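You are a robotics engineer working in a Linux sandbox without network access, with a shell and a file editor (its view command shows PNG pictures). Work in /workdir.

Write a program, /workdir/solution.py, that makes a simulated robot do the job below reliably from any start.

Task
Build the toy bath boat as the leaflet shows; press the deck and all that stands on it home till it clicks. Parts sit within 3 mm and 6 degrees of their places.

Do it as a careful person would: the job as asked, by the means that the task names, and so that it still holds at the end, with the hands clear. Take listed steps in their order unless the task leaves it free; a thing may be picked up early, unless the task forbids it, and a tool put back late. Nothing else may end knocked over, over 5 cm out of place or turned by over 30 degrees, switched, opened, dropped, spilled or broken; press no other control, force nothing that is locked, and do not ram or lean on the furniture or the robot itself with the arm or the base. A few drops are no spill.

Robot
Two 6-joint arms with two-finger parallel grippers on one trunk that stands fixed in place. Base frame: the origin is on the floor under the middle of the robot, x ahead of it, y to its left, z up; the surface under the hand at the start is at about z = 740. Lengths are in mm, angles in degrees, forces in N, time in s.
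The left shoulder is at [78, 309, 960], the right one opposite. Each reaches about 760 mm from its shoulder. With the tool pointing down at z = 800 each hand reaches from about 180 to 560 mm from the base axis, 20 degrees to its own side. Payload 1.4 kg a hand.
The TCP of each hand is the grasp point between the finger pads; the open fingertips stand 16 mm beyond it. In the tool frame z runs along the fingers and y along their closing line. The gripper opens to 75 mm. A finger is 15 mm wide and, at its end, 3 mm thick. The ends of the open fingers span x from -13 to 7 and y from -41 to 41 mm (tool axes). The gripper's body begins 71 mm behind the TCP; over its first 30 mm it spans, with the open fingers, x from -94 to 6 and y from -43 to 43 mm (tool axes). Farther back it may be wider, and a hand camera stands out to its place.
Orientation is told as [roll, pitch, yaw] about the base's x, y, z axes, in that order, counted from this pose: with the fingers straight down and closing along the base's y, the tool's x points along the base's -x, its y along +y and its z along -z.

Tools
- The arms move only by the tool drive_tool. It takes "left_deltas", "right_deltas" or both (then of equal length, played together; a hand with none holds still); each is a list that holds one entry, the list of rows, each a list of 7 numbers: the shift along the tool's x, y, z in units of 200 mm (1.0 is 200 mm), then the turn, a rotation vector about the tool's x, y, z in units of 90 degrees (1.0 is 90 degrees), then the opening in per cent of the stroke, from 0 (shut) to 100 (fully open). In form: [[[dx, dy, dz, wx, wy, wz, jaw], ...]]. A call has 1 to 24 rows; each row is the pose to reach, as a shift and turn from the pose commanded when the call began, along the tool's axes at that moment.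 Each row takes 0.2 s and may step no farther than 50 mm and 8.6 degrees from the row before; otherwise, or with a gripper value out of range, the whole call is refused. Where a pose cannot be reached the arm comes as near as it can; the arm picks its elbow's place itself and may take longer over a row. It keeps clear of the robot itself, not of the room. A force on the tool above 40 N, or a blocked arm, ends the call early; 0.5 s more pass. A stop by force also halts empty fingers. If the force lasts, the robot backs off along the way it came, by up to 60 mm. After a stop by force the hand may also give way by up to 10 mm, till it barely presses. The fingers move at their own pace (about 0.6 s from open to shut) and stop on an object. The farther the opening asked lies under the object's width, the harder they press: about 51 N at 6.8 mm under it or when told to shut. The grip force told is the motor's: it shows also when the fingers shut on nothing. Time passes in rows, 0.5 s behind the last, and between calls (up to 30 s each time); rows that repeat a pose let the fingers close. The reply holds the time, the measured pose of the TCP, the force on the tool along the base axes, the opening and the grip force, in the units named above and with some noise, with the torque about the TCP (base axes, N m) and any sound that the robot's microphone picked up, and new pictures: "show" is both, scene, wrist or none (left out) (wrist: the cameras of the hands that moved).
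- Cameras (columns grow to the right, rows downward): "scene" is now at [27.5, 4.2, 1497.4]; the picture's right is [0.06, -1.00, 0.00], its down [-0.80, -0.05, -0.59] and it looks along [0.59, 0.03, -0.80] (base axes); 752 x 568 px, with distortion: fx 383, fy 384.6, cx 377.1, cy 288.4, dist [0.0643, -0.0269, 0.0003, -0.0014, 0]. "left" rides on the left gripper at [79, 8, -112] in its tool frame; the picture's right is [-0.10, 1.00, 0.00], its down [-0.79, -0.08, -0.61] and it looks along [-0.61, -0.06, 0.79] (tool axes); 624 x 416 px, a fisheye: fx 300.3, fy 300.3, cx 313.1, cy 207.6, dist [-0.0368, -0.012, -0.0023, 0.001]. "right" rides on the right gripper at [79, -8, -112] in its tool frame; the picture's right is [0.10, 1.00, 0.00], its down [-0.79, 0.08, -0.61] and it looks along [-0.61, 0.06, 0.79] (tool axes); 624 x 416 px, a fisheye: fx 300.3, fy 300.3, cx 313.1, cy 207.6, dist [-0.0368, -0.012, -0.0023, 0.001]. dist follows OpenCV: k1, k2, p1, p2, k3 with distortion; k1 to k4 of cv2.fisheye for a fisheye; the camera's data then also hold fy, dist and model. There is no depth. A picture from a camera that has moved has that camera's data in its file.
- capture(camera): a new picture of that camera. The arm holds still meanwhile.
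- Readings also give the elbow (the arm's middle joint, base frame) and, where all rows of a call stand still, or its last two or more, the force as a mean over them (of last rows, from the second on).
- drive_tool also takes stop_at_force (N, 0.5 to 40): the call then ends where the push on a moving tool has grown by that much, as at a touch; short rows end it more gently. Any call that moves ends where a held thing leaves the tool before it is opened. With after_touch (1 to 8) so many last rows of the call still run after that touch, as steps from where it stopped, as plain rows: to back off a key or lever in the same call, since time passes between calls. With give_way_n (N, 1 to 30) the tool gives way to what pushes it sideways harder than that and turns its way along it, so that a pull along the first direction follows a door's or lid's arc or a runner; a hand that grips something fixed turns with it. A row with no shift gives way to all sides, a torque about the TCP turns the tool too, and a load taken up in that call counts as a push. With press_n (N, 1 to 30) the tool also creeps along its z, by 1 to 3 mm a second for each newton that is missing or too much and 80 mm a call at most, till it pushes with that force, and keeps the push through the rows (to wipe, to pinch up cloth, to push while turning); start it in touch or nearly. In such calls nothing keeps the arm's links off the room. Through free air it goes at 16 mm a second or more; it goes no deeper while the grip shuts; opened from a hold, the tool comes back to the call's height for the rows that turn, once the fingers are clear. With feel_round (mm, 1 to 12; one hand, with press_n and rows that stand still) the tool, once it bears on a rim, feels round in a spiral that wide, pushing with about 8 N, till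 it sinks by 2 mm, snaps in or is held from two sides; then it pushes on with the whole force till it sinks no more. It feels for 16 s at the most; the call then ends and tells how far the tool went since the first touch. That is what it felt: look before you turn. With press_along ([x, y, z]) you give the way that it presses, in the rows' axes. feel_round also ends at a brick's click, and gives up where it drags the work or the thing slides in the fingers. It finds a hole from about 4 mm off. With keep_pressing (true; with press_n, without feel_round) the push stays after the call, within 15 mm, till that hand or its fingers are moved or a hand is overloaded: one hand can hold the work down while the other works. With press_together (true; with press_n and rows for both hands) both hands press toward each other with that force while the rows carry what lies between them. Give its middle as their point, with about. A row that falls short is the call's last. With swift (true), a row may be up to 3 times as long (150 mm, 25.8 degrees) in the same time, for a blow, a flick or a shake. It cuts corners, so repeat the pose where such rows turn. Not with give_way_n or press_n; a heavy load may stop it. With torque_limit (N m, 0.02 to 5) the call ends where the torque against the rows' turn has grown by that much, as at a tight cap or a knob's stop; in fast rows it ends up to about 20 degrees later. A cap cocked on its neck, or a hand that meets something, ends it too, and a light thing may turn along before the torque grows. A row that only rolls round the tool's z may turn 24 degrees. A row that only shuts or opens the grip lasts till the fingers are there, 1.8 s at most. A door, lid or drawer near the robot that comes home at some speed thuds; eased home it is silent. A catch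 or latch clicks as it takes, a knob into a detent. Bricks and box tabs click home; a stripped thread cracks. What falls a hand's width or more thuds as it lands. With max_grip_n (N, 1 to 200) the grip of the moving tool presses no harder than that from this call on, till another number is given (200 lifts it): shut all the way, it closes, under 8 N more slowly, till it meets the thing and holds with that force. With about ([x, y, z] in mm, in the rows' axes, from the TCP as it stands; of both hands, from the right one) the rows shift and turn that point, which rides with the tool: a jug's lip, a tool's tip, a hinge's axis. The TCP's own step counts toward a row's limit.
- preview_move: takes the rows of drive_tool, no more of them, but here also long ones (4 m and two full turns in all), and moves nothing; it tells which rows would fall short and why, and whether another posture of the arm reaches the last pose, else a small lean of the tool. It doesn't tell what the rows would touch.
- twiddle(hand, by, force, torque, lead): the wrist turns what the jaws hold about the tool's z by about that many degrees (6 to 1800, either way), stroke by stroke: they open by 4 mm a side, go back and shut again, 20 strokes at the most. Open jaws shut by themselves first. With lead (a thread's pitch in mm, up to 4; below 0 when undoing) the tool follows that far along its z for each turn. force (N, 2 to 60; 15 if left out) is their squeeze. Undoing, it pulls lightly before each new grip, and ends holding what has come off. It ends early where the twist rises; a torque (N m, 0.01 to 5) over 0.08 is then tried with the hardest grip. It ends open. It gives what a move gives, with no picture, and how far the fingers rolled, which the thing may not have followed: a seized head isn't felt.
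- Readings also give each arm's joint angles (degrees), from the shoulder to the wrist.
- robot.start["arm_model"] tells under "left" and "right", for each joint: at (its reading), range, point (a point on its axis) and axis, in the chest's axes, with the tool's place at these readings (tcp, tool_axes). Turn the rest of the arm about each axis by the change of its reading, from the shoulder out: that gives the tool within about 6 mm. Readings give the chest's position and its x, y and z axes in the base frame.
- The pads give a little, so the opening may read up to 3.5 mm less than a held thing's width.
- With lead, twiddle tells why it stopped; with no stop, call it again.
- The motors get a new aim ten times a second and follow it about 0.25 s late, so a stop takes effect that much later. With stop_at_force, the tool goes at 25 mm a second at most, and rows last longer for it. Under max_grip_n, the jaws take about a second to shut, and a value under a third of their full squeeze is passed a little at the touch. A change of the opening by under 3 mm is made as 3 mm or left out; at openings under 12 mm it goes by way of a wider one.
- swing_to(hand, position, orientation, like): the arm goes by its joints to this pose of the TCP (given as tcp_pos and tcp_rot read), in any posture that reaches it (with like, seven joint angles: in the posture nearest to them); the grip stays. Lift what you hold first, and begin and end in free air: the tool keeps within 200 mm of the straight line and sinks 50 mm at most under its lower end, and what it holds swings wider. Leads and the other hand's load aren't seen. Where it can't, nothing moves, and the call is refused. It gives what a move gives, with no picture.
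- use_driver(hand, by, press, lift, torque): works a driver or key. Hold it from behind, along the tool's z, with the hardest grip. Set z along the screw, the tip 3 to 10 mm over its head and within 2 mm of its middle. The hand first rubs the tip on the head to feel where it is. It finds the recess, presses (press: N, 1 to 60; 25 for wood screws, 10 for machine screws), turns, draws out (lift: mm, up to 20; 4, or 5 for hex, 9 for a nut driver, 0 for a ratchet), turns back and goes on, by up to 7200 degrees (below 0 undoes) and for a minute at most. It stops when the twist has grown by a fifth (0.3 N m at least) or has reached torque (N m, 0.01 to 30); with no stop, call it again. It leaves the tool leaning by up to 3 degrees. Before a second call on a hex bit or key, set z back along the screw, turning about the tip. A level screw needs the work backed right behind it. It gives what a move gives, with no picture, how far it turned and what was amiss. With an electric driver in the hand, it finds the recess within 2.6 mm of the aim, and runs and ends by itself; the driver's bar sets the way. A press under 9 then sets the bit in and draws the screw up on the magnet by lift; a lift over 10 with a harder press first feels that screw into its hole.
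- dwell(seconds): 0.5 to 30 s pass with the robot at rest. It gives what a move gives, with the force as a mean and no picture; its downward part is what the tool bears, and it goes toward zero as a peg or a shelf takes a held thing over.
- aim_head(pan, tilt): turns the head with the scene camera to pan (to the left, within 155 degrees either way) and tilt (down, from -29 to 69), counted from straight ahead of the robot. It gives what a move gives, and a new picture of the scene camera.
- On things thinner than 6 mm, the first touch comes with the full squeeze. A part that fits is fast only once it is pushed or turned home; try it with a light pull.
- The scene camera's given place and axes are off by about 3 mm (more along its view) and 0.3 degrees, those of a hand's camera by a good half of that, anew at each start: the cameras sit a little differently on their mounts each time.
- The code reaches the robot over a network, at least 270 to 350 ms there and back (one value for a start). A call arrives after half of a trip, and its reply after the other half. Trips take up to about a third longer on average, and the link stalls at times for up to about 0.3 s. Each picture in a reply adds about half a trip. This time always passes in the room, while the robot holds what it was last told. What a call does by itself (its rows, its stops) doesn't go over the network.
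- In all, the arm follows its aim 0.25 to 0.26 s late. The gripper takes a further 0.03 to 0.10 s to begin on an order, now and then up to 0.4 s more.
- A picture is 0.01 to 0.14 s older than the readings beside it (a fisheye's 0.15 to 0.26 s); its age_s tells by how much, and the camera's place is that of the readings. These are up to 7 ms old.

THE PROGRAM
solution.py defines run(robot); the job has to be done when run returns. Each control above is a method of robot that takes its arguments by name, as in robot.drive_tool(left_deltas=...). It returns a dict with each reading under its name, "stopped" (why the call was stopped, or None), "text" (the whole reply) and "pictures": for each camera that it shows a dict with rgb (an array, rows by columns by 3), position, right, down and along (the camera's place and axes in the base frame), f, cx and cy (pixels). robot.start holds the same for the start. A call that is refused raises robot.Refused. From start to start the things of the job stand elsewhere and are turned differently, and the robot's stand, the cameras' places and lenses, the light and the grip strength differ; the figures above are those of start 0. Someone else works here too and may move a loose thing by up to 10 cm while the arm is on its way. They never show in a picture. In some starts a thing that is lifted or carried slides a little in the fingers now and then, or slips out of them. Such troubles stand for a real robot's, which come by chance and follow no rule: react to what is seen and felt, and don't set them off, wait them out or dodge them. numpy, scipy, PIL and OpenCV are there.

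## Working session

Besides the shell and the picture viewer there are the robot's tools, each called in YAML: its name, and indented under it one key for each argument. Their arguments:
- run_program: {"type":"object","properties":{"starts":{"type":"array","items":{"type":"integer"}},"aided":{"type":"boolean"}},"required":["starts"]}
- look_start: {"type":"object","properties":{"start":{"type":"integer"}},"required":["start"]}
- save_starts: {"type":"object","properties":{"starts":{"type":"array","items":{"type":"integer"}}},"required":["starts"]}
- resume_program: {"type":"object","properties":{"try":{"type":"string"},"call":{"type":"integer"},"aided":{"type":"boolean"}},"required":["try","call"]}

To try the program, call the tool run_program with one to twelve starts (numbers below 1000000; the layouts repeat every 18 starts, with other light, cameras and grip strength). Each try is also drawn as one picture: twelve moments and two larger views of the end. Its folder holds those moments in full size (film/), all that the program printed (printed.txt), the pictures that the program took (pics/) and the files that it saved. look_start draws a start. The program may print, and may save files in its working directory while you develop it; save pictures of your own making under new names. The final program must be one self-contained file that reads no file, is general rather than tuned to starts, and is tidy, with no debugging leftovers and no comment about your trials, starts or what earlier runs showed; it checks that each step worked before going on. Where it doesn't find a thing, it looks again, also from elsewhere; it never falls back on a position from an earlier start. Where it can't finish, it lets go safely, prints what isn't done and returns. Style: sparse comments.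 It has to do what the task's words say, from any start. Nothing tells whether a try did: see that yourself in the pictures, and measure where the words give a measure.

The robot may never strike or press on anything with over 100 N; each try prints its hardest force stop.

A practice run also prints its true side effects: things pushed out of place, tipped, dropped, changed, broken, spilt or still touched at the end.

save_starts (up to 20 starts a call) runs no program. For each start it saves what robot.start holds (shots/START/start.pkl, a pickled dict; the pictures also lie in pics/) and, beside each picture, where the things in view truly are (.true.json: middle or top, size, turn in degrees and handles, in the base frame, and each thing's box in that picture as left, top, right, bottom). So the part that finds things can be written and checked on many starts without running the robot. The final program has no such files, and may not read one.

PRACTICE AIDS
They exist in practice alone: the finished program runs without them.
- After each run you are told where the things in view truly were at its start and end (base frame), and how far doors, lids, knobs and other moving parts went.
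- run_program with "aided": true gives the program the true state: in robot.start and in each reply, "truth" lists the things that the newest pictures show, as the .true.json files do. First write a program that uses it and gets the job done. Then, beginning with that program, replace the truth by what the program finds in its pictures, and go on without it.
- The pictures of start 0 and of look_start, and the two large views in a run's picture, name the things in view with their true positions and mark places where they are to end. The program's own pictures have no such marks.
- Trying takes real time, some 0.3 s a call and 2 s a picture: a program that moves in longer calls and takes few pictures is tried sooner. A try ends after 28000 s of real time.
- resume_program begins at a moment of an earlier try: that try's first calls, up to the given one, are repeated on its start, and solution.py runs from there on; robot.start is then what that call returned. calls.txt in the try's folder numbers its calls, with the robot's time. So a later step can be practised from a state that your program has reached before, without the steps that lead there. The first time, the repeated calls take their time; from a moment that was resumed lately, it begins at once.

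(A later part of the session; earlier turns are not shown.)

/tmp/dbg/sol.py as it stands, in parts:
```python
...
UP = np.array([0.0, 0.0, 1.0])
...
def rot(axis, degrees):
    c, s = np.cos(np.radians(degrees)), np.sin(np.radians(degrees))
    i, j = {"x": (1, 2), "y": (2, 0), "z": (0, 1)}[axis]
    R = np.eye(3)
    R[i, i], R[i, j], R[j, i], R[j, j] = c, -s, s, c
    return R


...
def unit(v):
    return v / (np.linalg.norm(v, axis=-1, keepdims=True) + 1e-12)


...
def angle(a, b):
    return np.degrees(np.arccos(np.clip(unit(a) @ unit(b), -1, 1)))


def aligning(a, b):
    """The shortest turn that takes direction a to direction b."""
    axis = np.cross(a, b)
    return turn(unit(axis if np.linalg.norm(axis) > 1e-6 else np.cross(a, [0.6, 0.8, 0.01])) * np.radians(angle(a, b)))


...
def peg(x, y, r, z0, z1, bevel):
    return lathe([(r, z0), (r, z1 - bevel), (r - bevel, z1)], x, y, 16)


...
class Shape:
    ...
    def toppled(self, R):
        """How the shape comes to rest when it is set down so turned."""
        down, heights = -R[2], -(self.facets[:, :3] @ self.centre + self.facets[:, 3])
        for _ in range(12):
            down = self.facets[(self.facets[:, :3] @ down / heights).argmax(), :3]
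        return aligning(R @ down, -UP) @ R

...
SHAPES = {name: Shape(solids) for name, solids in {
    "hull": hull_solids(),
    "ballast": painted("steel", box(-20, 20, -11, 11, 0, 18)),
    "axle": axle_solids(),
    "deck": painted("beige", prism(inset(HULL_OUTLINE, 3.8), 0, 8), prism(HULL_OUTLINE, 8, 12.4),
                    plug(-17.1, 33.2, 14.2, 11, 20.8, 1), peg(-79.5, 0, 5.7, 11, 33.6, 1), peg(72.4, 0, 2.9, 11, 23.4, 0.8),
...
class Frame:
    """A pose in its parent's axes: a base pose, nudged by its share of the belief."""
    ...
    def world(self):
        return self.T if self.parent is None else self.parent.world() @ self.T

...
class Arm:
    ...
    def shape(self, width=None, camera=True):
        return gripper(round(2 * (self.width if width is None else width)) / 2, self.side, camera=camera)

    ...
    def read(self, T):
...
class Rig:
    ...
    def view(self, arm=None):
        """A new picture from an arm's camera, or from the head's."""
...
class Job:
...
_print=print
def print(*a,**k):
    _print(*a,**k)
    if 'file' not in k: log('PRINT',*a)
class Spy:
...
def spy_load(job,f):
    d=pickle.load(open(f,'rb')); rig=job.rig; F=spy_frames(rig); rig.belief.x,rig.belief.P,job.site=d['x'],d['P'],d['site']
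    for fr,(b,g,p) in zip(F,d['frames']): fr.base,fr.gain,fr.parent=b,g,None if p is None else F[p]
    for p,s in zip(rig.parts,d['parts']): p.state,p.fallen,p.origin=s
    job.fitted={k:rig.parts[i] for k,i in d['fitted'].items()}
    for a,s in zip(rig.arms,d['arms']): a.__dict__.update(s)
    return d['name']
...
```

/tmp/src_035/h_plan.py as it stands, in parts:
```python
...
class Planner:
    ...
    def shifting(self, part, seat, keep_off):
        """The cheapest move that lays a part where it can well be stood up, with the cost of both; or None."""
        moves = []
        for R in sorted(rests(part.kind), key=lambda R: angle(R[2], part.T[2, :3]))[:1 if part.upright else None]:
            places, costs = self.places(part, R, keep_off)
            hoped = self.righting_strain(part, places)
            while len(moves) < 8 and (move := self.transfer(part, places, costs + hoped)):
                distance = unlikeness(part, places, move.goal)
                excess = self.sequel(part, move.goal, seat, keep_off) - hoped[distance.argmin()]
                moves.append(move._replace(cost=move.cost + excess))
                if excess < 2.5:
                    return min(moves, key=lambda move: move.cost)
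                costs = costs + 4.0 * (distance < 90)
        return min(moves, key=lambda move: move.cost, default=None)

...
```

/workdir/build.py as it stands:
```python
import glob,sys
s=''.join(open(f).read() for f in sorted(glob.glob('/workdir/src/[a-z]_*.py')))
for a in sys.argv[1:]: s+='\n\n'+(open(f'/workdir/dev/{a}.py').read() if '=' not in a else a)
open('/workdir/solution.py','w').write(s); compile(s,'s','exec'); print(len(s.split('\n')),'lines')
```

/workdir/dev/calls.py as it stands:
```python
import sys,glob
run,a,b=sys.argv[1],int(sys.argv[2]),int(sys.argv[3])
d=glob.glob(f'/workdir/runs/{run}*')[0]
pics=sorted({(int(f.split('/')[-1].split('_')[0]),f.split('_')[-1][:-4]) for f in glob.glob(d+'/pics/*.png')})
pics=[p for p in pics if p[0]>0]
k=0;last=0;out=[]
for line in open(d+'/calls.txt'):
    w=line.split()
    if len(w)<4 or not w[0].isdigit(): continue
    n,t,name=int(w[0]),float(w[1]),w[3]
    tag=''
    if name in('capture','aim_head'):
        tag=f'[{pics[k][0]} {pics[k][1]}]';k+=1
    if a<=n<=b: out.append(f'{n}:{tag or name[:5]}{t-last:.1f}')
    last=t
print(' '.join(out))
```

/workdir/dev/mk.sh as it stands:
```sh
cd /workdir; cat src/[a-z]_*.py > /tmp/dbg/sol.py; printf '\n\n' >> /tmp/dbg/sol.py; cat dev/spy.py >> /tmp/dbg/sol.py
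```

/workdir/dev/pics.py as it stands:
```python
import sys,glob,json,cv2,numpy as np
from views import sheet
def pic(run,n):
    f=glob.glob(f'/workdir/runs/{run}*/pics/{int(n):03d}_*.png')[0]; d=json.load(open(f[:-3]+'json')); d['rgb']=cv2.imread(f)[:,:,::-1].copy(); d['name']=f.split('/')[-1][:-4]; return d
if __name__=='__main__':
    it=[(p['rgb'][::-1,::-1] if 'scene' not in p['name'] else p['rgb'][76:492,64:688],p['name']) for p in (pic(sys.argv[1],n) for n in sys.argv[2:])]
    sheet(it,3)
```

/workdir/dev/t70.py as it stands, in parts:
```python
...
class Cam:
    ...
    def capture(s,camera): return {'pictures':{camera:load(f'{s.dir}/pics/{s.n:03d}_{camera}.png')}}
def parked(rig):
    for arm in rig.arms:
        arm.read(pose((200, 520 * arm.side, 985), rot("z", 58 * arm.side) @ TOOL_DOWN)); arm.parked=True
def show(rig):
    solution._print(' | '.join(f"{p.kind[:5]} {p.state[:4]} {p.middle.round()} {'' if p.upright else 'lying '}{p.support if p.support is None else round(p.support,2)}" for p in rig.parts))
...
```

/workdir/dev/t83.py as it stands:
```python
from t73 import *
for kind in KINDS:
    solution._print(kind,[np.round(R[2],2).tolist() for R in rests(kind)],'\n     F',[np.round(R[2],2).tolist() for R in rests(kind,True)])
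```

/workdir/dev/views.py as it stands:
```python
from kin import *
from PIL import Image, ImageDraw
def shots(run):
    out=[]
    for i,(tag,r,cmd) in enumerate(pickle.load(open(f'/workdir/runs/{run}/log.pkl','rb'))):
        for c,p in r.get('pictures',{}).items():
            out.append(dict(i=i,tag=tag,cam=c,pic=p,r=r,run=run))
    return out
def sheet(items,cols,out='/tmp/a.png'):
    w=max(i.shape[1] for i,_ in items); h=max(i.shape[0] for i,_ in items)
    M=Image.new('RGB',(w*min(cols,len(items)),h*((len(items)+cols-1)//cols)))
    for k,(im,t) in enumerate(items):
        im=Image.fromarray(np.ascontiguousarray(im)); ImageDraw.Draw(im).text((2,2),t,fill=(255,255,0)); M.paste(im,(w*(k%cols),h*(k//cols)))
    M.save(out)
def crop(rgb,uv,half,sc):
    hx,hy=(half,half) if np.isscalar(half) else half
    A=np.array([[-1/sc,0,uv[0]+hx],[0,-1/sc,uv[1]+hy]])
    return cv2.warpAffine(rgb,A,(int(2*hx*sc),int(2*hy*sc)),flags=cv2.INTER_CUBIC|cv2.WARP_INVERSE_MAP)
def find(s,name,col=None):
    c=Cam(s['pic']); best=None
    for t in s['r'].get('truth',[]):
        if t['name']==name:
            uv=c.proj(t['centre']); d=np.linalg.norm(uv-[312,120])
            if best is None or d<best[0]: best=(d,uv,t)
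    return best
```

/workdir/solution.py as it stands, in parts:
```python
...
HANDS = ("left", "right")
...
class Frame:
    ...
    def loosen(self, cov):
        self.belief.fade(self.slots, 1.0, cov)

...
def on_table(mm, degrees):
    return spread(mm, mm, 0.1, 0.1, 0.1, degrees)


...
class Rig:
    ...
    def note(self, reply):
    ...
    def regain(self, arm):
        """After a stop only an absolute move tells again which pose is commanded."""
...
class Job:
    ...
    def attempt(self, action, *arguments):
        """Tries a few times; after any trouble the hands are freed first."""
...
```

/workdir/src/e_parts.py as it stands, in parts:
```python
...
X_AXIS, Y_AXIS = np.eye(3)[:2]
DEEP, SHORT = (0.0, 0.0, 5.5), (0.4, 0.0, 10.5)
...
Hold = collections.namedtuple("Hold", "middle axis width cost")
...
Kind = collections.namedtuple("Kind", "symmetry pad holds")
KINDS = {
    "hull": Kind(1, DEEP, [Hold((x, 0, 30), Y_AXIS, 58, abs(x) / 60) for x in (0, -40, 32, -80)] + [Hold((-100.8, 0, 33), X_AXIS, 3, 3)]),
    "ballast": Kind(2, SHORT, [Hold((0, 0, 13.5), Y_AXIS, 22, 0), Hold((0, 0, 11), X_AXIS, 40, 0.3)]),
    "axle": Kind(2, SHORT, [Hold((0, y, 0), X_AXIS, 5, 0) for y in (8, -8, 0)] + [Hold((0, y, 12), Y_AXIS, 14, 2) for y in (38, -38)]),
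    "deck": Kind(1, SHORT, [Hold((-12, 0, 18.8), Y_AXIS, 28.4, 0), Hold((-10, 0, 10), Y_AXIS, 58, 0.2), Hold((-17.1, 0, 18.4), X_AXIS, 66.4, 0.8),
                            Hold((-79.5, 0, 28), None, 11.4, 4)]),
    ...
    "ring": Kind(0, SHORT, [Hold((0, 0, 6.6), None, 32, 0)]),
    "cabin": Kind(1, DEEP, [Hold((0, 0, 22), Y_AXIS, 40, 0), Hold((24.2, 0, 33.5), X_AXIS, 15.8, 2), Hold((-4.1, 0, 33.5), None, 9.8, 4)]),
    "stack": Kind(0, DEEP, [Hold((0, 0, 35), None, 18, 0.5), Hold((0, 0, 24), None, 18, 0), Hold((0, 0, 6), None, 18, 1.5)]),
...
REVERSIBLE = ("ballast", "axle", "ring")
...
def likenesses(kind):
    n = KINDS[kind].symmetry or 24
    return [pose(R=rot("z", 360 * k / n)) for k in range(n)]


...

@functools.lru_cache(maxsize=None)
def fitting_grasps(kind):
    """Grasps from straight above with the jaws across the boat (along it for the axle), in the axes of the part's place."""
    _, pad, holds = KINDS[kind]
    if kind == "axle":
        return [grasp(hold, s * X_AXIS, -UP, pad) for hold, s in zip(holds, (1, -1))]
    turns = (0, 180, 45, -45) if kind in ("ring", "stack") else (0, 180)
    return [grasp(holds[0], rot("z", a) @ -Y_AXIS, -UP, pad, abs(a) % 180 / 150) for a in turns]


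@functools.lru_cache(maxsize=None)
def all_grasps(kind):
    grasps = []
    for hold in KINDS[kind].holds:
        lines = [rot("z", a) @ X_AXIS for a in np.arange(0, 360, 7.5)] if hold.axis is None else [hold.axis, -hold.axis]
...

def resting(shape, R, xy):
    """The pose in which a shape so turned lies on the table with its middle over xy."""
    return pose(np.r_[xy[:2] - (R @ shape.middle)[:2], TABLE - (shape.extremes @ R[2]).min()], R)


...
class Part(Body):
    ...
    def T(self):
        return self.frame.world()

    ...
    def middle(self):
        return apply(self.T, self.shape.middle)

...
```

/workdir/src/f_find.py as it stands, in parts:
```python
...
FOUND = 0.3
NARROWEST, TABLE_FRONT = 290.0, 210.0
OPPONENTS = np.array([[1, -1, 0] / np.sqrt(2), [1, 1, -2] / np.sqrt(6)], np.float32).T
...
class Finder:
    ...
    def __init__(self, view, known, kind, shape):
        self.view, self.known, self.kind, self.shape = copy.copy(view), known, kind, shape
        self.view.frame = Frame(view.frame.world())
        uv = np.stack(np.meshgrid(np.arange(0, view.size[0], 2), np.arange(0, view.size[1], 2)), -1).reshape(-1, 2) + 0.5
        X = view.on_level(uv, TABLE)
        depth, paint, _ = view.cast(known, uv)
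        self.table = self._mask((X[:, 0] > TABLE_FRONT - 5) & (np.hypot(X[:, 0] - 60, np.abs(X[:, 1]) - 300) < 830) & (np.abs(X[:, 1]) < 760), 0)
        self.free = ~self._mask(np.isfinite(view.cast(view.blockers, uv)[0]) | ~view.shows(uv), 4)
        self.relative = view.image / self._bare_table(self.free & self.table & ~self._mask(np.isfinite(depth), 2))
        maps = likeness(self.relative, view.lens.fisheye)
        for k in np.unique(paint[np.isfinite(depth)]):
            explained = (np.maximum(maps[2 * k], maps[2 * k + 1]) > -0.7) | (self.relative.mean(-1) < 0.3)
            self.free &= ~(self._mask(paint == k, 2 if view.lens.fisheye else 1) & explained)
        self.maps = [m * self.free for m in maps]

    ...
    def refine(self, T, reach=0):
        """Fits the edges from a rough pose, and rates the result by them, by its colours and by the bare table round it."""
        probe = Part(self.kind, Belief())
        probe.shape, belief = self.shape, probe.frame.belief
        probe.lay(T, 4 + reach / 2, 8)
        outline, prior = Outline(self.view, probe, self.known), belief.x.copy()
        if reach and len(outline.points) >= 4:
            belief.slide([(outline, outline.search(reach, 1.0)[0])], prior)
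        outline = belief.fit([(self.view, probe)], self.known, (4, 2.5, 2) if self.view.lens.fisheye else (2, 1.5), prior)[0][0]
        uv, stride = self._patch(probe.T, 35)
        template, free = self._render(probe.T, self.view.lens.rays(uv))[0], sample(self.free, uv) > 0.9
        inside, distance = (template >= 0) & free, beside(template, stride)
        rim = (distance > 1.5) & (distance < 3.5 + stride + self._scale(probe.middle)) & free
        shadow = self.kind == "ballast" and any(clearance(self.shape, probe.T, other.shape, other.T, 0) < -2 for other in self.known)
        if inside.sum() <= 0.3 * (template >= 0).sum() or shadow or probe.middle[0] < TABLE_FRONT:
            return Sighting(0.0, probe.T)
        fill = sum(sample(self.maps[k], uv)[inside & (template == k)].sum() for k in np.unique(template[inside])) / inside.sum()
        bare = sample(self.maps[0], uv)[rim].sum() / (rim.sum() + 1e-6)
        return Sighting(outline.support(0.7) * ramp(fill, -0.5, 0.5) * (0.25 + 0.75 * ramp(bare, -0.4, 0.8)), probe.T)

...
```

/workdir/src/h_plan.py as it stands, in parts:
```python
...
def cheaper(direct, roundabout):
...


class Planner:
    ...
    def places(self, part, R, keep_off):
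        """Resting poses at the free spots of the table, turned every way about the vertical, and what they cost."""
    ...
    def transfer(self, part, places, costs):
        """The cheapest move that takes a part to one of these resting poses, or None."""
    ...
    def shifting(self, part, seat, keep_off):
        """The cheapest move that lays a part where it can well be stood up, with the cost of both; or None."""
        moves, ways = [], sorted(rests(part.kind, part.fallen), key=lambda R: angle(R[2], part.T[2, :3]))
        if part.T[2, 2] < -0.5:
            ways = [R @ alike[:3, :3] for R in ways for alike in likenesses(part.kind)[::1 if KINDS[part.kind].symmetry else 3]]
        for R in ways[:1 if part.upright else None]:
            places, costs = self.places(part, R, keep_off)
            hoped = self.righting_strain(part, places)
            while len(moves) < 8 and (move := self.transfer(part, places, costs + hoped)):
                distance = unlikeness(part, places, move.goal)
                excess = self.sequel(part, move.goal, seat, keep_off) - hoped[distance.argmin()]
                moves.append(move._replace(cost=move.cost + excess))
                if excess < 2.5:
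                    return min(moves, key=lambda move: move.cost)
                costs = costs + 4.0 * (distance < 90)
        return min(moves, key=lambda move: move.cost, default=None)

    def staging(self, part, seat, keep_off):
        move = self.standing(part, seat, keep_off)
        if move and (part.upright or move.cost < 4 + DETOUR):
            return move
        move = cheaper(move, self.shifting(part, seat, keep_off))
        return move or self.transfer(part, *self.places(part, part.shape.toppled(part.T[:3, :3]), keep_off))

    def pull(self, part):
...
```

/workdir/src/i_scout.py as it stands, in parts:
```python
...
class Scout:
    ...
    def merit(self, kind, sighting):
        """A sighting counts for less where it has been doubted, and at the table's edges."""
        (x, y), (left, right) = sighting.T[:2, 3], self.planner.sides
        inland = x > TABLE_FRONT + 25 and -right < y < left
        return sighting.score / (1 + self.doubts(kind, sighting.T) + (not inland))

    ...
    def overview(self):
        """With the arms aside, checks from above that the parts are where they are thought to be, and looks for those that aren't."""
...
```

```bash
cd /workdir && python - <<'EOF'
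p='src/e_parts.py'; s=open(p).read()
old=s[s.index('@functools.lru_cache(maxsize=None)\ndef rests(kind, fallen'):s.index('def resting(shape')]
new='''@functools.lru_cache(maxsize=None)
def rests(kind, fallen=False):
    """The ways in which a part can lie on the table, upright first; after a fall it may also be propped on a peg."""
    found, sides = [], [s * axis for axis in (X_AXIS, Y_AXIS) for s in (-1, 1)]
    spins = [rot("y", a) for a in range(0, 360, 45)] if kind == "axle" else [T[:3, :3] for T in likenesses(kind)]
    for down in [-UP] + sides + ([unit(UP + k * side) for k in (0.3, 1.0) for side in sides] if fallen else [UP]):
        R = SHAPES[kind].toppled(aligning(down, -UP))
        alike = [spin @ R[2] * s for spin in spins for s in ((1, -1) if kind in REVERSIBLE else (1,))]
        if all(angle(up, other[2]) > (18 if fallen else 25) for up in alike for other in found):
            found.append(R)
    return found


'''
s=s.replace(old,new)
s=s.replace('''"cabin": Kind(1, DEEP, [Hold((0, 0, 22), Y_AXIS, 40, 0), Hold((24.2, 0, 33.5), X_AXIS, 15.8, 2), Hold((-4.1, 0, 33.5), None, 9.8, 4)]),''',
'''"cabin": Kind(1, DEEP, [Hold((0, 0, 22), Y_AXIS, 40, 0), Hold((24.2, 0, 33.5), X_AXIS, 15.8, 2), Hold((-4.1, 0, 33.5), None, 9.8, 4),
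                            Hold((0, 0, 6), Y_AXIS, 40, 3)]),''')
open(p,'w').write(s)
p='src/h_plan.py'; s=open(p).read()
old='''        moves, ways = [], sorted(rests(part.kind, part.fallen), key=lambda R: angle(R[2], part.T[2, :3]))
        if part.T[2, 2] < -0.5:
            ways = [R @ alike[:3, :3] for R in ways for alike in likenesses(part.kind)[::1 if KINDS[part.kind].symmetry else 3]]
        for R in ways[:1 if part.upright else None]:
'''
new='''        moves = []
        for R in sorted(rests(part.kind, part.fallen), key=lambda R: angle(R[2], part.T[2, :3]))[:1 if part.upright else None]:
'''
assert old in s; s=s.replace(old,new)
old='''        move = cheaper(move, self.shifting(part, seat, keep_off))
        return move or self.transfer(part, *self.places(part, part.shape.toppled(part.T[:3, :3]), keep_off))
'''
new='''        return cheaper(move, self.shifting(part, seat, keep_off)) or self.tumbling(part, keep_off)
'''
assert old in s; s=s.replace(old,new)
old='''    def staging(self'''
new='''    def tumbling(self, part, keep_off):
        """The cheapest move that lets a part tip over toward upright, else one that only takes it elsewhere; or None."""
        now = part.T[:3, :3]
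        tipped = [rot("z", -a) @ rot("x", 70) @ rot("z", a) @ now for a in range(0, 360, 45)]
        for turns in [R for R in tipped if part.shape.toppled(R)[2, 2] > now[2, 2] + 0.3], [now]:
            moves = [move for R in turns if (move := self.transfer(part, *self.places(part, R, keep_off)))]
            if moves:
                return min(moves, key=lambda move: move.cost)
        return None

    def staging(self'''
assert old in s; s=s.replace(old,new)
open(p,'w').write(s)
EOF
sh dev/mk.sh; cd dev; python t83.py | grep -v "  F" | sed 's/-0.0,/0,/g; s/0\.0,/0,/g; s/-0.0\]/0]/g' | grep "axle\|pennant"
(timeout 560 python t39.py 0 > /tmp/t39_0.txt 2>&1 &  timeout 560 python t39.py 1 > /tmp/t39_1.txt 2>&1; wait); cat /tmp/t39_0.txt /tmp/t39_1.txt
```

```text
axle [[0, 0, 1.0], [0, 1.0, 0]] 
pennant [[0, 0, 1.0], [-0.99, 0.13, 0], [0.15, 0.99, 0], [0.15, -0.99, 0], [0, 0, -1.0]] 
hull [ 1.  0. -0.] 50>40 | 40>40,35>55 | 30>60 1s
hull [-0. -1.  0.] FAIL | DRAG,FAIL | FAIL 31s
hull [ 0.  1. -0.] FAIL | DRAG,FAIL | FAIL 22s
hull [-0.  0. -1.] 35>55,40>50 | 15>105p2,35>55 | 30>60,35>55 2s
axle [ 0.  1. -0.] FAIL | DRAG,DRAG,FAIL | FAIL 53s
bollard [1.  0.1 0.1] 49>35p4 | 26>26,29>55p4 | 29>55p4 9s
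bollard [-0.  0. -1.] 30>40,30>55p4 | 40>30,30>55p4 | 30>40,29>55p4 30s
cabin [ 1.  0. -0.] 55>35 | 25>25,35>55 | 40>50 10s
cabin [-1.  0.  0.] 0>0,45>45 | 55>35 | 45>45 2s
cabin [ 0.  1. -0.] 30>60p2 | 16>16p2,35>55p2 | 45>45p3 5s
cabin [ 0. -1.  0.] 45>45p3 | 45>45p3 | 30>60p2 2s
cabin [-0.  0. -1.] 46>45,40>50 | 49>40,40>50 | 44>45,45>45 7s
cabin [ 0.   0.7 -0.7] FAIL | DRAG,DRAG,FAIL | FAIL 76s
cabin [ 0.  -0.7 -0.7] FAIL | DRAG,DRAG,FAIL | FAIL 75s
wheelhouse [ 1.  0. -0.] 55>35p2 | 25>25,35>55p3 | 35>55p3 1s
wheelhouse [-1.  0.  0.] 0>0,55>35p2 | 55>35p2 | 55>35p2 0s
wheelhouse [ 0.  1. -0.] 35>55 | 25>25,35>55 | 55>35 0s
wheelhouse [ 0. -1.  0.] 35>55 | 55>35 | 35>55 0s
wheelhouse [-0.  0. -1.] 55>35,35>55 | 55>35,35>55 | 35>55,35>55 1s
wheelhouse [ 0.8  0.  -0.6] 23>15,55>35p2 | 12>50,35>55p3 | 23>15,35>55p3 1s
wheelhouse [-0.8  0.  -0.6] 3>35,35>55p3 | 33>5,35>55p3 | 18>20,55>35p2 1s
wheelhouse [ 0.   0.7 -0.7] 17>25,35>55 | 13>55,35>55 | 12>30,35>55 1s
wheelhouse [ 0.  -0.7 -0.7] 22>20,35>55 | 27>15,35>55 | 22>20,35>55 1s
beacon [ 1.   0.1 -0. ] 50>32p2 | 25>25,30>52p4 | 30>52p4 11s
beacon [ 0.3 -0.  -0.9] 46>25,30>52p4 | 27>54p5,30>52p4 | 31>40p2,30>52p4 15s
pennant [0.3 0.  0.9] 11>10 | 21>40 | 11>10 1s
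pennant [-1.   0.1 -0. ] 3>3,50>32p2 | 50>32p2 | 50>32p2 2s
pennant [ 0.1  1.  -0. ] 4>4,53>33p5 | 26>26p2,36>53p6 | 1>1,36>53p6 5s
pennant [ 0.1 -1.  -0. ] 36>53p6 | 53>33p5 | 36>53p6 3s
pennant [ 0.3  0.  -0.9] 27>43p2,36>53p6 | 43>27p2,36>53p6 | 17>53,1>1,53>33p5 16s
pennant [ 0.  0. -1.] 35>35p2,36>53p6 | 45>25p4,4>4,53>33p5 | 15>55,36>53p6 20s
pennant [-0.7  0.1 -0.7] 5>40p2,30>52p3 | 35>10p2,30>52p3 | 20>25p3,50>32p2 6s
ballast [ 1.  0. -0.] 55>35p3 | 25>25,35>55 | 35>55 1s
ballast [ 0.  1. -0.] 30>52 | 25>25,30>52 | 50>32 1s
deck [ 1.  0. -0.] 65>25 | 70>70,40>50 | 40>50 3s
deck [-0. -1.  0.] 0>0p2,40>50p2 | 55>35p3 | 40>50p2 3s
deck [ 0.  1. -0.] 35>55p2 | 21>21p2,40>50p2 | 55>35p3 4s
deck [-0.1  0.  -1. ] 39>55,45>45 | 26>26,24>70,40>50 | 29>65,40>50 19s
deck [-0.1  0.4 -0.9] 23>85,45>45 | 52>45p2,40>50 | 25>80,40>50 15s
deck [-0.1 -0.4 -0.9] 23>85,45>45 | 57>40p2,40>50 | 25>80,40>50 15s
ring [ 1.   0.2 -0. ] 2>2,35>55p5 | 21>21,35>55p5 | 35>55p5 7s
stack [ 1.   0.1 -0. ] 45>45 | 25>25,30>60p2 | 30>60 8s
stack [-0.  0. -1.] 60>30,45>45 | 65>29p5,45>45 | 40>50,30>60 21s
roof [ 1.  0. -0.] 0>0,35>55p5 | 25>25,35>55p5 | 35>55p5 7s
roof [ 0.  1. -0.] 36>55p2 | 25>25,35>55p2 | 0>0,35>55p2 4s
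roof [ 0.6  0.  -0.8] 26>25,35>55p5 | 24>24,6>45,35>55p5 | 6>45,35>55p5 19s
roof [ 0.   0.5 -0.9] 23>40,35>55p2 | 22>22,8>55,35>55p2 | 28>35,35>55p2 16s
mast [ 1.   0.1 -0. ] 42>50p2 | 28>28p2,27>65p3 | 27>65p3 4s
```

```bash
cd /workdir && python - <<'EOF'
p='src/e_parts.py'; s=open(p).read()
s=s.replace(''', Hold((-4.1, 0, 33.5), None, 9.8, 4),
                            Hold((0, 0, 6), Y_AXIS, 40, 3)]),''',''', Hold((-4.1, 0, 33.5), None, 9.8, 4)]),''')
open(p,'w').write(s)
EOF
cd dev; cat t70.py; cat t74.py; cat spy.py | head -120; python calls.py 055_start60 1330 1342; python calls.py 055_start87 1415 1445; ls ../runs/055_start60/state | tail -5
```

```text
# replay scene pictures of a run through Scout.overview
import sys,os,glob; os.chdir('/tmp/dbg'); sys.path.insert(0,'/workdir/dev')
from loc import *
solution.LOG=sys.stdout
class Cam:
    Refused=KeyError
    def __init__(s,run):
        s.dir=glob.glob('/workdir/runs/'+run)[0]; s.layout=int(s.dir.split('start')[1])%18; s.start=pickle.load(open(f'/workdir/shots/{s.layout}/start.pkl','rb'))
    def capture(s,camera): return {'pictures':{camera:load(f'{s.dir}/pics/{s.n:03d}_{camera}.png')}}
def parked(rig):
    for arm in rig.arms:
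        arm.read(pose((200, 520 * arm.side, 985), rot("z", 58 * arm.side) @ TOOL_DOWN)); arm.parked=True
def show(rig):
    solution._print(' | '.join(f"{p.kind[:5]} {p.state[:4]} {p.middle.round()} {'' if p.upright else 'lying '}{p.support if p.support is None else round(p.support,2)}" for p in rig.parts))
if __name__=='__main__':
    cam=Cam('049_start50005'); job=Job(Spy(cam)); rig=job.rig; parked(rig); job.planner.sides=SIDES[cam.layout]
    cam.n=68; job.scout.overview(); job.scout.overview(); show(rig)
    b=rig.parts[1]; b.lose()
    spy_wrap(Finder,'decide',lambda f,r,*a:solution._print('     decide',f.kind,round(r.score,2),None if r.T is None else apply(r.T,f.shape.middle).round()))
    for n in (127,138,139,140,141):
        cam.n=n; job.scout.overview(); show(rig)
        if b.state=='loose' and np.linalg.norm(b.middle[:2]-[463,287])>15: job.scout.mirages.append((b.kind,b.T[:3,3])); b.state='lost'
        else: break
# close review of fallen parts in saved pictures of run 052
from t70 import *
solution.LOG=open('/dev/null','w')
RUN='/workdir/runs/052_start50005/pics/'
def scene():
    job=world0(1); rig=job.rig; rig.hull.lay(pose((333,-1,TABLE),rot('z',180)),.3,.3)
    ball=rig.parts[1]; ball.lay(resting(ball.shape,rot('z',-40)@rot('x',90),np.array([463.,287])),1,1); ball.fallen=True
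    boll=min((p for p in rig.parts if p.kind=='bollard'),key=lambda p:np.linalg.norm(p.middle[:2]-[461,269]))
    R=next(R for R in (rot('z',a)@rests('bollard')[1] for a in range(360)) if abs(wrap(heading(R[:,2])-207))<.6)
    boll.lay(resting(boll.shape,R,np.array([299.,48])),1,1); boll.fallen=True
    return job,ball,boll
def view_of(job,name,skip):
    hand=name.split('_')[1]; arm=job.rig.arms[HANDS.index(hand)]
    mount=inv(reading_pose(job.rig.robot.start,hand))@camera_pose(job.rig.robot.start['pictures'][hand])
    p=load(RUN+name+'.png'); b=Belief(); T=camera_pose(p)@inv(mount); H=Frame(T,None,b,b.grow(spread(15,15,15,5,5,5)))
    v=View(p,Frame(mount,H),[Body(gripper(75,arm.side,camera=False),H)])
    localize(v,H,[Body(q.shape,Frame(q.T)) for q in job.rig.known if q not in skip and q.kind not in('pennant','board')],60)
    return v,p
def terms(f,T):
    probe=Part(f.kind,Belief()); probe.lay(T,4,8); prior=probe.frame.belief.x.copy()
    o=probe.frame.belief.fit([(f.view,probe)],f.known,(4,2.5,2),prior)[0][0]
    uv,stride=f._patch(probe.T,35); template,free=f._render(probe.T,f.view.lens.rays(uv))[0],sample(f.free,uv)>.9
    inside,distance=(template>=0)&free,beside(template,stride); rim=(distance>1.5)&(distance<3.5+stride+f._scale(probe.middle))&free
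    fill=sum(sample(f.maps[k],uv)[inside&(template==k)].sum() for k in np.unique(template[inside]))/inside.sum()
    return o,f'support {o.support(.7):.2f} n {len(o.points)} fill {fill:.2f} bare {sample(f.maps[0],uv)[rim].mean():.2f} free {inside.sum()/(template>=0).sum():.2f} at {probe.middle}'
if __name__=='__main__':
    ims=[]
    for name in sys.argv[2:]:
        job,ball,boll=scene(); part=ball if sys.argv[1]=='ballast' else boll
        v,p=view_of(job,name,[ball,boll]); part.state='lost'; f=job.scout.finder(v,part); part.state='loose'
        o,txt=terms(f,part.T); s=job.scout.review(v,part)
        solution._print(name,txt,'| review',round(s.score,2),s.T is not None and (apply(s.T,part.shape.middle),s.T[2,:3]))
        u,w=(v.project(part.middle)).astype(int); crop=lambda im,k:im[::-1,::-1][k*(w-45):k*(w+45),k*(u-45):k*(u+45)][::-1,::-1]
        ims.append(np.vstack([cv2.resize(p['rgb'][w-45:w+45,u-45:u+45],None,fx=4,fy=4,interpolation=cv2.INTER_CUBIC)[::-1,::-1],crop(spy_overlay(v,p['rgb'],[o],4),4),cv2.resize(np.clip(f.relative*160*(.6+.4*f.free[...,None]),0,255).astype(np.uint8)[w-45:w+45,u-45:u+45],None,fx=4,fy=4)[::-1,::-1]]))
    cv2.imwrite('/tmp/a.png',np.hstack(ims)[:,:,::-1])
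# development harness
import pickle,os,time
np.set_printoptions(precision=1,suppress=True,linewidth=190)
NAMES={'red boat hull':'hull','beige boat deck':'deck','white cabin':'cabin','blue wheelhouse':'wheelhouse','red roof':'roof','black bollard':'bollard','yellow smokestack':'stack','white mast':'mast','blue pennant':'pennant','orange life ring':'ring','green beacon':'beacon','steel ballast block':'ballast','green paddle axle':'axle'}
LOG=None
def log(*a):
    global LOG
    if LOG is None: LOG=open('log.txt','w')
    print(*a,file=LOG,flush=True)
_print=print
def print(*a,**k):
    _print(*a,**k)
    if 'file' not in k: log('PRINT',*a)
class Spy:
    def __init__(s,robot): s.r=robot; s.start=robot.start; s.Refused=robot.Refused; s.n=0; s.truth=[]; s.pic=None; s.t=0; s.npic=0
    def __getattr__(s,k):
        def f(**kw):
            r=getattr(s.r,k)(**kw); s.n+=1; s.t=r.get('time_s',s.t)
            if r.get('pictures'): s.pic=list(r['pictures'].values())[0]; s.truth=r.get('truth',[]); s.npic=s.n; spy_moved(s)
            ex=[l for l in r.get('text','').split('\n') if l and not l.startswith(('stops so far','time_s','left_','right_','chest','head','left joints','right joints')) and k=='drive_tool']
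            if ex or r.get('stopped'): log(f'   !! call {s.n}',r.get('stopped'),ex)
            return r
        return f
SEENAT={}; TOUCHED=set()
def spy_moved(s):
    for k in {NAMES.get(t['name'],t['name']) for t in s.truth}:
        C=[np.array(t['centre'],float) for t in s.truth if NAMES.get(t['name'],t['name'])==k]; L=SEENAT.setdefault(k,[]); n=2 if k in('bollard','ring','stack') else 1
        new=[c for c in C if all(np.linalg.norm(c-p)>8 for p in L)]
        for c in new:
            if len(L)>=n and k not in TOUCHED: log(f'MOVED {k} call {s.n} to {c} from {min(L,key=lambda p:np.linalg.norm(c-p))}')
        if len(C)==n: L[:]=C
        else:
            L[:]=[next((c for c in C if np.linalg.norm(c-p)<=8),p) for p in L]+new
def spy_overlay(view,rgb,outlines,sc=2):
    im=cv2.resize(rgb,None,fx=sc,fy=sc,interpolation=cv2.INTER_CUBIC)
    for o in outlines:
        for p,w,er,tr in zip((view.project(o.place())+.5)*sc-.5,o.weight,o.errors(),o.trust):
            cv2.circle(im,tuple(np.round(p*16).astype(int)),13,(0,255,0) if w>0.3*tr and abs(er)<0.8 else (255,255,0) if w>0.3*tr else (255,0,255),-1,cv2.LINE_AA,4)
    return im[::-1,::-1] if view.lens.fisheye else im
def spy_wrap(cls,name,after=None,before=None):
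    f=getattr(cls,name)
    def g(self,*a,**k):
        if before: before(self,*a,**k)
        r=f(self,*a,**k)
        if after: after(self,r,*a,**k)
        return r
    setattr(cls,name,g)
def spy_true(s,p):
    t=[t for t in s.truth if NAMES.get(t['name'])==p.kind]
    if not t: return ''
    t=min(t,key=lambda t:np.linalg.norm(t['centre']-p.middle)); return f" true-est {t['centre']-p.middle} tilt {t['tilt']} yaw {t['yaw']}/{heading(p.T[:3,0]):.0f}"
def spy_match(rig,r,view,parts=None):
    s=rig.robot
    if parts and parts[0].state in('held','fitted'): return
    os.makedirs('ov',exist_ok=True); known=rig.known
    cv2.imwrite(f'ov/{s.npic:04d}.jpg',spy_overlay(view,s.pic['rgb'],[Outline(view,p,known).match(2) for p in known if p.support is not None])[:,:,::-1],[1,85])
    if parts: log(f'  found {s.npic}',parts[0].kind,parts[0].middle,f'up {parts[0].T[2,:3]} support',parts[0].support and round(parts[0].support,2),spy_true(s,parts[0])); return
    txt=''
    for p in known:
        if p.state=='held': txt=f' held {gap(p.frame.T,inv(p.grasp.T))*[1,1,1,57,57,57]} sd{np.sqrt(np.diag(p.frame.cov()))*[1,1,1,57,57,57]}'+spy_true(s,p)
    log(f'  look {s.npic} {"hand" if view.lens.fisheye else "scene"}',' '.join(f'{p.kind[:4]}{"*" if p.state=="held" else ""}={p.support:.1f}' for p in known if p.support is not None and (p.support<.5 or p.state=='held' or p.kind=='hull')),txt)
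spy_wrap(Rig,'match',spy_match)
spy_wrap(Rig,'settle',lambda rig,r,*a,**k:log(f'  settle {rig.robot.n} miss {r:.1f}'))
SPY={}
def spy_state(arm):
    p=arm.load; name=SPY.get('name')
    return f"F{arm.force} lead{gap(arm.aim,arm.reading)[:3]} "+(f"at{gap(inv(SPY['job'].seat(name))@p.T@inv(SPY['alike']),np.eye(4))*[1,1,1,57,57,57]}" if name and p else '')
spy_wrap(Rig,'lower',lambda rig,r,arm,T:log(f'  lower {rig.robot.n} left {arm.hand.T[2,3]-T[2,3]:.1f}',spy_state(arm)))
spy_wrap(Rig,'press',lambda rig,r,arm,f:log(f'  press {rig.robot.n} {f}',spy_state(arm)))
def spy_pick(job,part,move):
    SPY['name']=None; T=part.T@move.grasp.T; TOUCHED.clear(); TOUCHED.update([part.kind]+(['bollard','ring','stack'] if 0 else []))
    log(f'PICK {part.kind} call {job.rig.robot.n} t={job.rig.robot.t} {move.arm.name} at{part.middle} z-axis{T[:3,2]} q{move.arm.joints(T).round()} hold{move.grasp.hold.middle} pad{move.grasp.pad} open {move.opening} -> {move.goal[:3,3]} up{move.goal[2,:3]} q{move.arm.joints(move.goal@move.grasp.T).round()}')
spy_wrap(Job,'pick',lambda job,r,part,move:log(f'  width {move.arm.width}'),spy_pick)
def spy_drag(job,part,pull):
    risky,cost,arm,T,stroke=pull; log(f'DRAG {risky} {part.kind} call {job.rig.robot.n} {arm.name} at{part.middle} tool{T[:3,3]} z-axis{T[:3,2]} q{arm.joints(T).round()} stroke{stroke}')
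spy_wrap(Job,'drag',None,spy_drag)
def spy_fit(job,name,part,move): SPY.update(job=job,name=name,alike=inv(job.seat(name))@move.goal); log('FIT',name)
def spy_fitted(job,r,name,part,move): SPY['name']=None; log(f"DONE {name} support {part.support}",spy_true(job.rig.robot,part),'hull',spy_true(job.rig.robot,job.rig.hull))
spy_wrap(Job,'fit',spy_fitted,spy_fit)
spy_wrap(Scout,'inspect',None,lambda sc,part:log(f'INSPECT {part.kind} call {sc.rig.robot.n} {part.middle}'))
def truth_pose(t):
    n=NAMES[t['name']]; shape=SHAPES[n]
    R=rot('z',t['yaw']) if t['tilt']==0 else rot('z',t['yaw']+180)@rot('y',-90) if n!='pennant' else rot('z',t['yaw'])@rot('x',90)@rot('z',8.6)
    T=resting(shape,R,np.array(t['centre']))
    if n=='mast': T[2,3]+=10
    return T
_run=run
def run(robot):
    t=time.process_time(); _run(Spy(robot)); log('cpu',time.process_time()-t)
spy_wrap(Finder,'misfits',lambda f,r,rivals:f.view.lens.fisheye and log('  rivals',f.kind,[f'{s.score:.2f}/{m/r.min():.2f}/{apart(f.kind,s.T,rivals[0].T):.0f}' for s,m in zip(rivals,r)]))
def spy_frames(rig): return [rig.head,rig.head.parent]+[f for a in rig.arms for f in (a.hand,a.mount)]+[p.frame for p in rig.parts]
def spy_save(job,name):
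    rig=job.rig; F=spy_frames(rig); os.makedirs('state',exist_ok=True); log('STEP',name,'call',rig.robot.n,'t',rig.robot.t)
    d=dict(x=rig.belief.x,P=rig.belief.P,frames=[(f.base,f.gain,F.index(f.parent) if f.parent else None) for f in F],site=job.site,
      parts=[(p.state,p.fallen,p.origin) for p in rig.parts],fitted={k:rig.parts.index(p) for k,p in job.fitted.items()},
      arms=[{k:getattr(a,k) for k in ('q','reading','aim','width','force','jaw','squeeze','parked','adrift')} for a in rig.arms],name=name)
    pickle.dump(d,open(f'state/{rig.robot.n}.pkl','wb'))
def spy_load(job,f):
    d=pickle.load(open(f,'rb')); rig=job.rig; F=spy_frames(rig); rig.belief.x,rig.belief.P,job.site=d['x'],d['P'],d['site']
    for fr,(b,g,p) in zip(F,d['frames']): fr.base,fr.gain,fr.parent=b,g,None if p is None else F[p]
    for p,s in zip(rig.parts,d['parts']): p.state,p.fallen,p.origin=s
    job.fitted={k:rig.parts[i] for k,i in d['fitted'].items()}
    for a,s in zip(rig.arms,d['arms']): a.__dict__.update(s)
    return d['name']
spy_wrap(Job,'add',None,spy_save)
1330:drive1.3 1331:drive1.7 1332:drive1.7 1333:drive1.6 1334:drive4.2 1335:[1391 scene]0.4 1336:drive5.8 1337:[1393 left]0.4 1338:drive3.3 1339:[1395 left]0.4 1340:drive3.6 1341:[1397 left]0.3 1342:drive6.5
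1415:drive1.7 1416:drive1.6 1417:drive1.6 1418:drive5.7 1419:drive1.3 1420:[1476 scene]0.3 1421:drive8.1 1422:[1478 left]0.2 1423:drive6.6 1424:drive5.8 1425:drive1.0 1426:[1482 right]0.3 1427:drive2.6 1428:drive5.7 1429:drive5.7 1430:drive2.7 1431:[1487 scene]0.2 1432:drive8.4 1433:[1489 left]0.4 1434:drive6.7 1435:drive5.8 1436:drive1.0 1437:[1493 right]0.4 1438:drive18.9 1439:drive1.2 1440:drive5.7 1441:drive4.2 1442:[1498 left]0.3 1443:[1499 left]0.6 1444:drive1.9 1445:drive5.9
837.pkl
859.pkl
902.pkl
926.pkl
998.pkl
```

```bash
cd /workdir/dev && cat > t84.py <<'EOF'
from pics import *
it=[]
p=pic('055_start60',1391); it.append((cv2.resize(p['rgb'][330:538,400:712],None,fx=3,fy=3,interpolation=cv2.INTER_CUBIC),p['name']))
p=pic('055_start87',1478); it.append((cv2.resize(p['rgb'][::-1,::-1][180:388,156:468],None,fx=3,fy=3,interpolation=cv2.INTER_CUBIC),p['name']))
sheet(it,2)
EOF
python t84.py; ls ../runs/055_start60/state ../runs/055_start87/state | tr '\n' ' '; cat exp12.py
```

```text
../runs/055_start60/state: 1052.pkl 1120.pkl 1145.pkl 1244.pkl 1271.pkl 1312.pkl 1334.pkl 1375.pkl 1416.pkl 1457.pkl 1498.pkl 1539.pkl 1580.pkl 1621.pkl 1662.pkl 1703.pkl 1751.pkl 1820.pkl 188.pkl 1882.pkl 211.pkl 252.pkl 276.pkl 334.pkl 422.pkl 446.pkl 550.pkl 572.pkl 663.pkl 687.pkl 734.pkl 762.pkl 837.pkl 859.pkl 902.pkl 926.pkl 998.pkl  ../runs/055_start87/state: 1000.pkl 1041.pkl 1142.pkl 1249.pkl 1319.pkl 1419.pkl 1430.pkl 1446.pkl 1455.pkl 1471.pkl 1486.pkl 1502.pkl 1517.pkl 1533.pkl 1548.pkl 1570.pkl 1618.pkl 1677.pkl 199.pkl 223.pkl 270.pkl 299.pkl 363.pkl 395.pkl 488.pkl 513.pkl 557.pkl 579.pkl 676.pkl 699.pkl 752.pkl 778.pkl 824.pkl 849.pkl 899.pkl def run(robot):
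    spy=Spy(robot); spy.start=dict(robot.start,pictures={c:robot.capture(camera=c)['pictures'][c] for c in HANDS})
    job=Job(spy); rig=job.rig
    if robot.start['time_s']<600:
        for arm in rig.arms: arm.adrift=True; rig.regain(arm)
        job.attempt(job.prepare)
        job.site=pose((334,0,TABLE),rot('z',180)); job.scout.inspect(rig.hull); job.fitted['hull']=rig.hull
        b=min((p for p in rig.parts if p.kind=='bollard'),key=lambda p:p.state!='lost' and np.linalg.norm(p.middle[:2]-[572,92])<30)
        b.lay(pose((463,270,TABLE)),1,1); rig.parts[1].lose(); job.shaken=True
        names=list(STEPS)[:5]
    else:
        spy_load(job,'/workdir/runs/050_start50019/state/824.pkl'); rig.note(robot.start)
        for arm in rig.arms: arm.aim=arm.reading; arm.adrift=True; rig.regain(arm)
        job.planner.sides=(690,587); rig.hull.frame.loosen(on_table(4,2))
        names=['wheelhouse','roof']
    for name in names:
        if not job.attempt(job.add,name): break
    job.attempt(job.free_hands); print(list(job.fitted))
```

View /tmp/a.png

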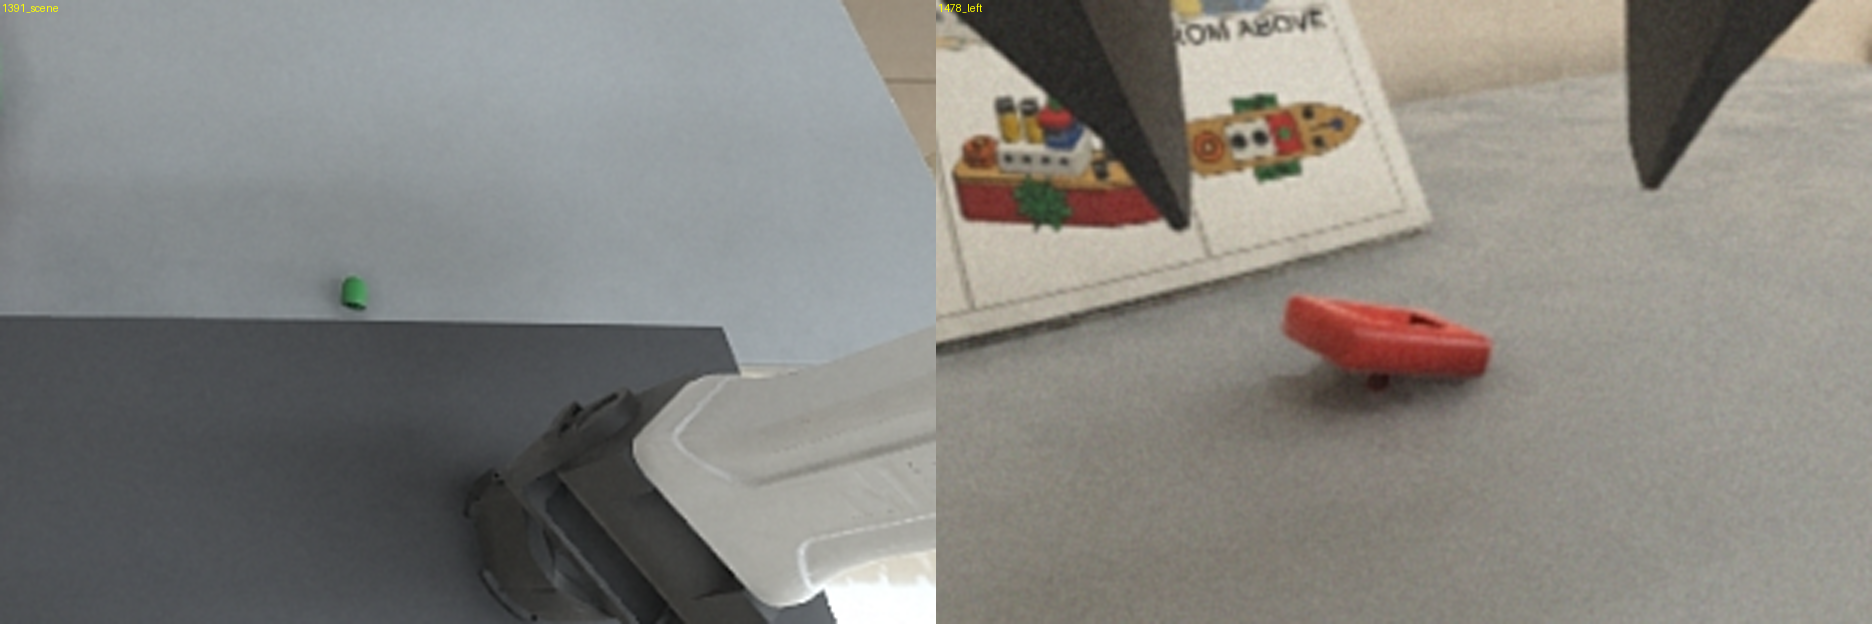

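```bash
cd /workdir && python - <<'EOF'
p='src/f_find.py'; s=open(p).read()
old='''        self.view.frame = Frame(view.frame.world())
'''
new='''        self.view.frame = Frame(view.frame.world())
        # The edge of the robot's dark stand looks too much like a dull part.
        self.front = TABLE_FRONT + 25 * (kind in ("ballast", "bollard"))
'''
assert old in s; s=s.replace(old,new)
s=s.replace("NARROWEST, TABLE_FRONT = 290.0, 210.0","NARROWEST, TABLE_FRONT = 290.0, 185.0")
s=s.replace("(X[:, 0] > TABLE_FRONT - 5)","(X[:, 0] > self.front - 5)").replace("probe.middle[0] < TABLE_FRONT","probe.middle[0] < self.front")
open(p,'w').write(s)
p='src/i_scout.py'; s=open(p).read()
s=s.replace("inland = x > TABLE_FRONT + 25 and","inland = x > TABLE_FRONT + 50 and")
open(p,'w').write(s)
EOF
grep -n TABLE_FRONT src/*; sh dev/mk.sh; cd dev; cat > t85.py <<'EOF'
from t70 import *
for run,st,n in (('055_start60',1334,1391),('055_start87',1419,1476),('055_start54',530,579)):
    cam=Cam(run); job=Job(Spy(cam)); rig=job.rig; spy_load(job,f'{cam.dir}/state/{st}.pkl'); parked(rig); job.planner.sides=SIDES[cam.layout]
    cam.n=n; t=time.time(); job.scout.overview(); show(rig); solution._print(time.time()-t)
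EOF
python t85.py 2>&1 | cut -c1-700
```

```text
src/f_find.py:7:NARROWEST, TABLE_FRONT = 290.0, 185.0
src/f_find.py:63:        self.front = TABLE_FRONT + 25 * (kind in ("ballast", "bollard"))
src/i_scout.py:33:        inland = x > TABLE_FRONT + 50 and -right < y < left
  look 1 scene hull=0.8 boll=0.4 boll=0.5 stac=0.4 
  found 1 beacon [ 202.8 -280.1  747.4] up [ 1.   0.1 -0. ] support 0.94 
hull loos [329.  -2. 760.] 0.8 | balla fitt [301.  -3. 753.] None | axle fitt [343.  -2. 769.] 0.66 | deck fitt [328.  -3. 790.] 0.91 | bolla fitt [287. -19. 794.] 0.37 | bolla fitt [287.  14. 794.] 0.47 | ring fitt [408.  -2. 790.] 0.6 | ring fitt [408.  -2. 800.] 0.51 | cabin fitt [346.  -2. 805.] 0.93 | stack fitt [374.  -2. 835.] 0.68 | stack fitt [350.  -2. 835.] 0.38 | wheel fitt [322.  -2. 831.] 0.7 | roof fitt [322.  -3. 851.] 1.0 | beaco loos [ 203. -280.  747.] lying 0.94 | mast loos [ 622. -237.  795.] 0.94 | penna loos [ 527. -353.  744.] lying 1.0 | board loos [ 629. -277.  750.] 1.0
1.5224578380584717
  look 1 scene hull=0.8 boll=0.1 boll=0.2 stac=0.4 
  found 1 roof [707.6   5.7 749.4] up [-0.   0.4 -0.9] support 1.0 
hull loos [335.  -5. 761.] 0.82 | balla fitt [307.  -4. 753.] None | axle fitt [350.  -7. 770.] 0.79 | deck fitt [335.  -5. 790.] 0.88 | bolla fitt [293. -19. 795.] 0.12 | bolla fitt [295.  14. 794.] 0.15 | ring fitt [415.  -9. 791.] 0.6 | ring fitt [415.  -9. 800.] 0.71 | cabin fitt [353.  -6. 805.] 0.9 | stack fitt [357.  -6. 835.] 0.58 | stack fitt [381.  -7. 835.] 0.38 | wheel fitt [329.  -4. 831.] 0.75 | roof loos [708.   6. 749.] lying 1.0 | beaco loos [ 431. -158.  749.] 1.0 | mast loos [ 431. -359.  785.] 0.7 | penna loos [ 333. -235.  744.] lying 0.98 | board loos [ 592. -199.  750.] 1.0
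1.7959494590759277
  look 1 scene hull=0.8 boll=0.1 
hull loos [333.   0. 760.] 0.77 | balla fitt [305.  -1. 753.] None | axle fitt [348.   1. 769.] 0.63 | deck fitt [333.   1. 790.] 0.85 | bolla fitt [292. -16. 794.] 0.12 | bolla loos [456. 172. 748.] lying 1.0 | ring loos [391. 359. 744.] 0.91 | ring loos [516. 319. 744.] 0.89 | cabin loos [583.  -8. 758.] 0.67 | stack loos [ 373. -306.  748.] lying 0.85 | stack loos [ 575. -418.  749.] lying 0.81 | wheel loos [383. -97. 753.] lying 0.85 | roof loos [ 464. -119.  750.] 0.99 | beaco loos [ 484. -241.  749.] 1.0 | mast loos [ 593. -123.  796.] 0.99 | penna loos [ 733. -277.  744.] lying 0.98 | board loos [ 574. -158.  750.] 1.0
0.5582520961761475
```

```bash
cd /workdir && cat > dev/exp14.py <<'EOF'
def run(robot):
    spy=Spy(robot); spy.start=dict(robot.start,pictures={c:robot.capture(camera=c)['pictures'][c] for c in HANDS})
    job=Job(spy); rig=job.rig; t=robot.start['time_s']
    run,n,sides=('54',530,(640,630)) if t<1500 else ('60',1334,(592,690)) if t<2500 else ('87',1419,(690,587))
    name=spy_load(job,f'/workdir/runs/055_start{run}/state/{n}.pkl'); rig.note(robot.start)
    for arm in rig.arms: arm.aim=arm.reading; arm.adrift=True; rig.regain(arm)
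    job.planner.sides=sides; rig.hull.frame.loosen(on_table(4,2))
    job.attempt(job.add,name)
    job.attempt(job.free_hands); print(list(job.fitted))
EOF
python build.py spy exp14; sed -n '530,532p' runs/055_start54/calls.txt
```

```text
2322 lines
530 993.6 s drive_tool
531 993.9 s capture
532 1000.2 s drive_tool
```

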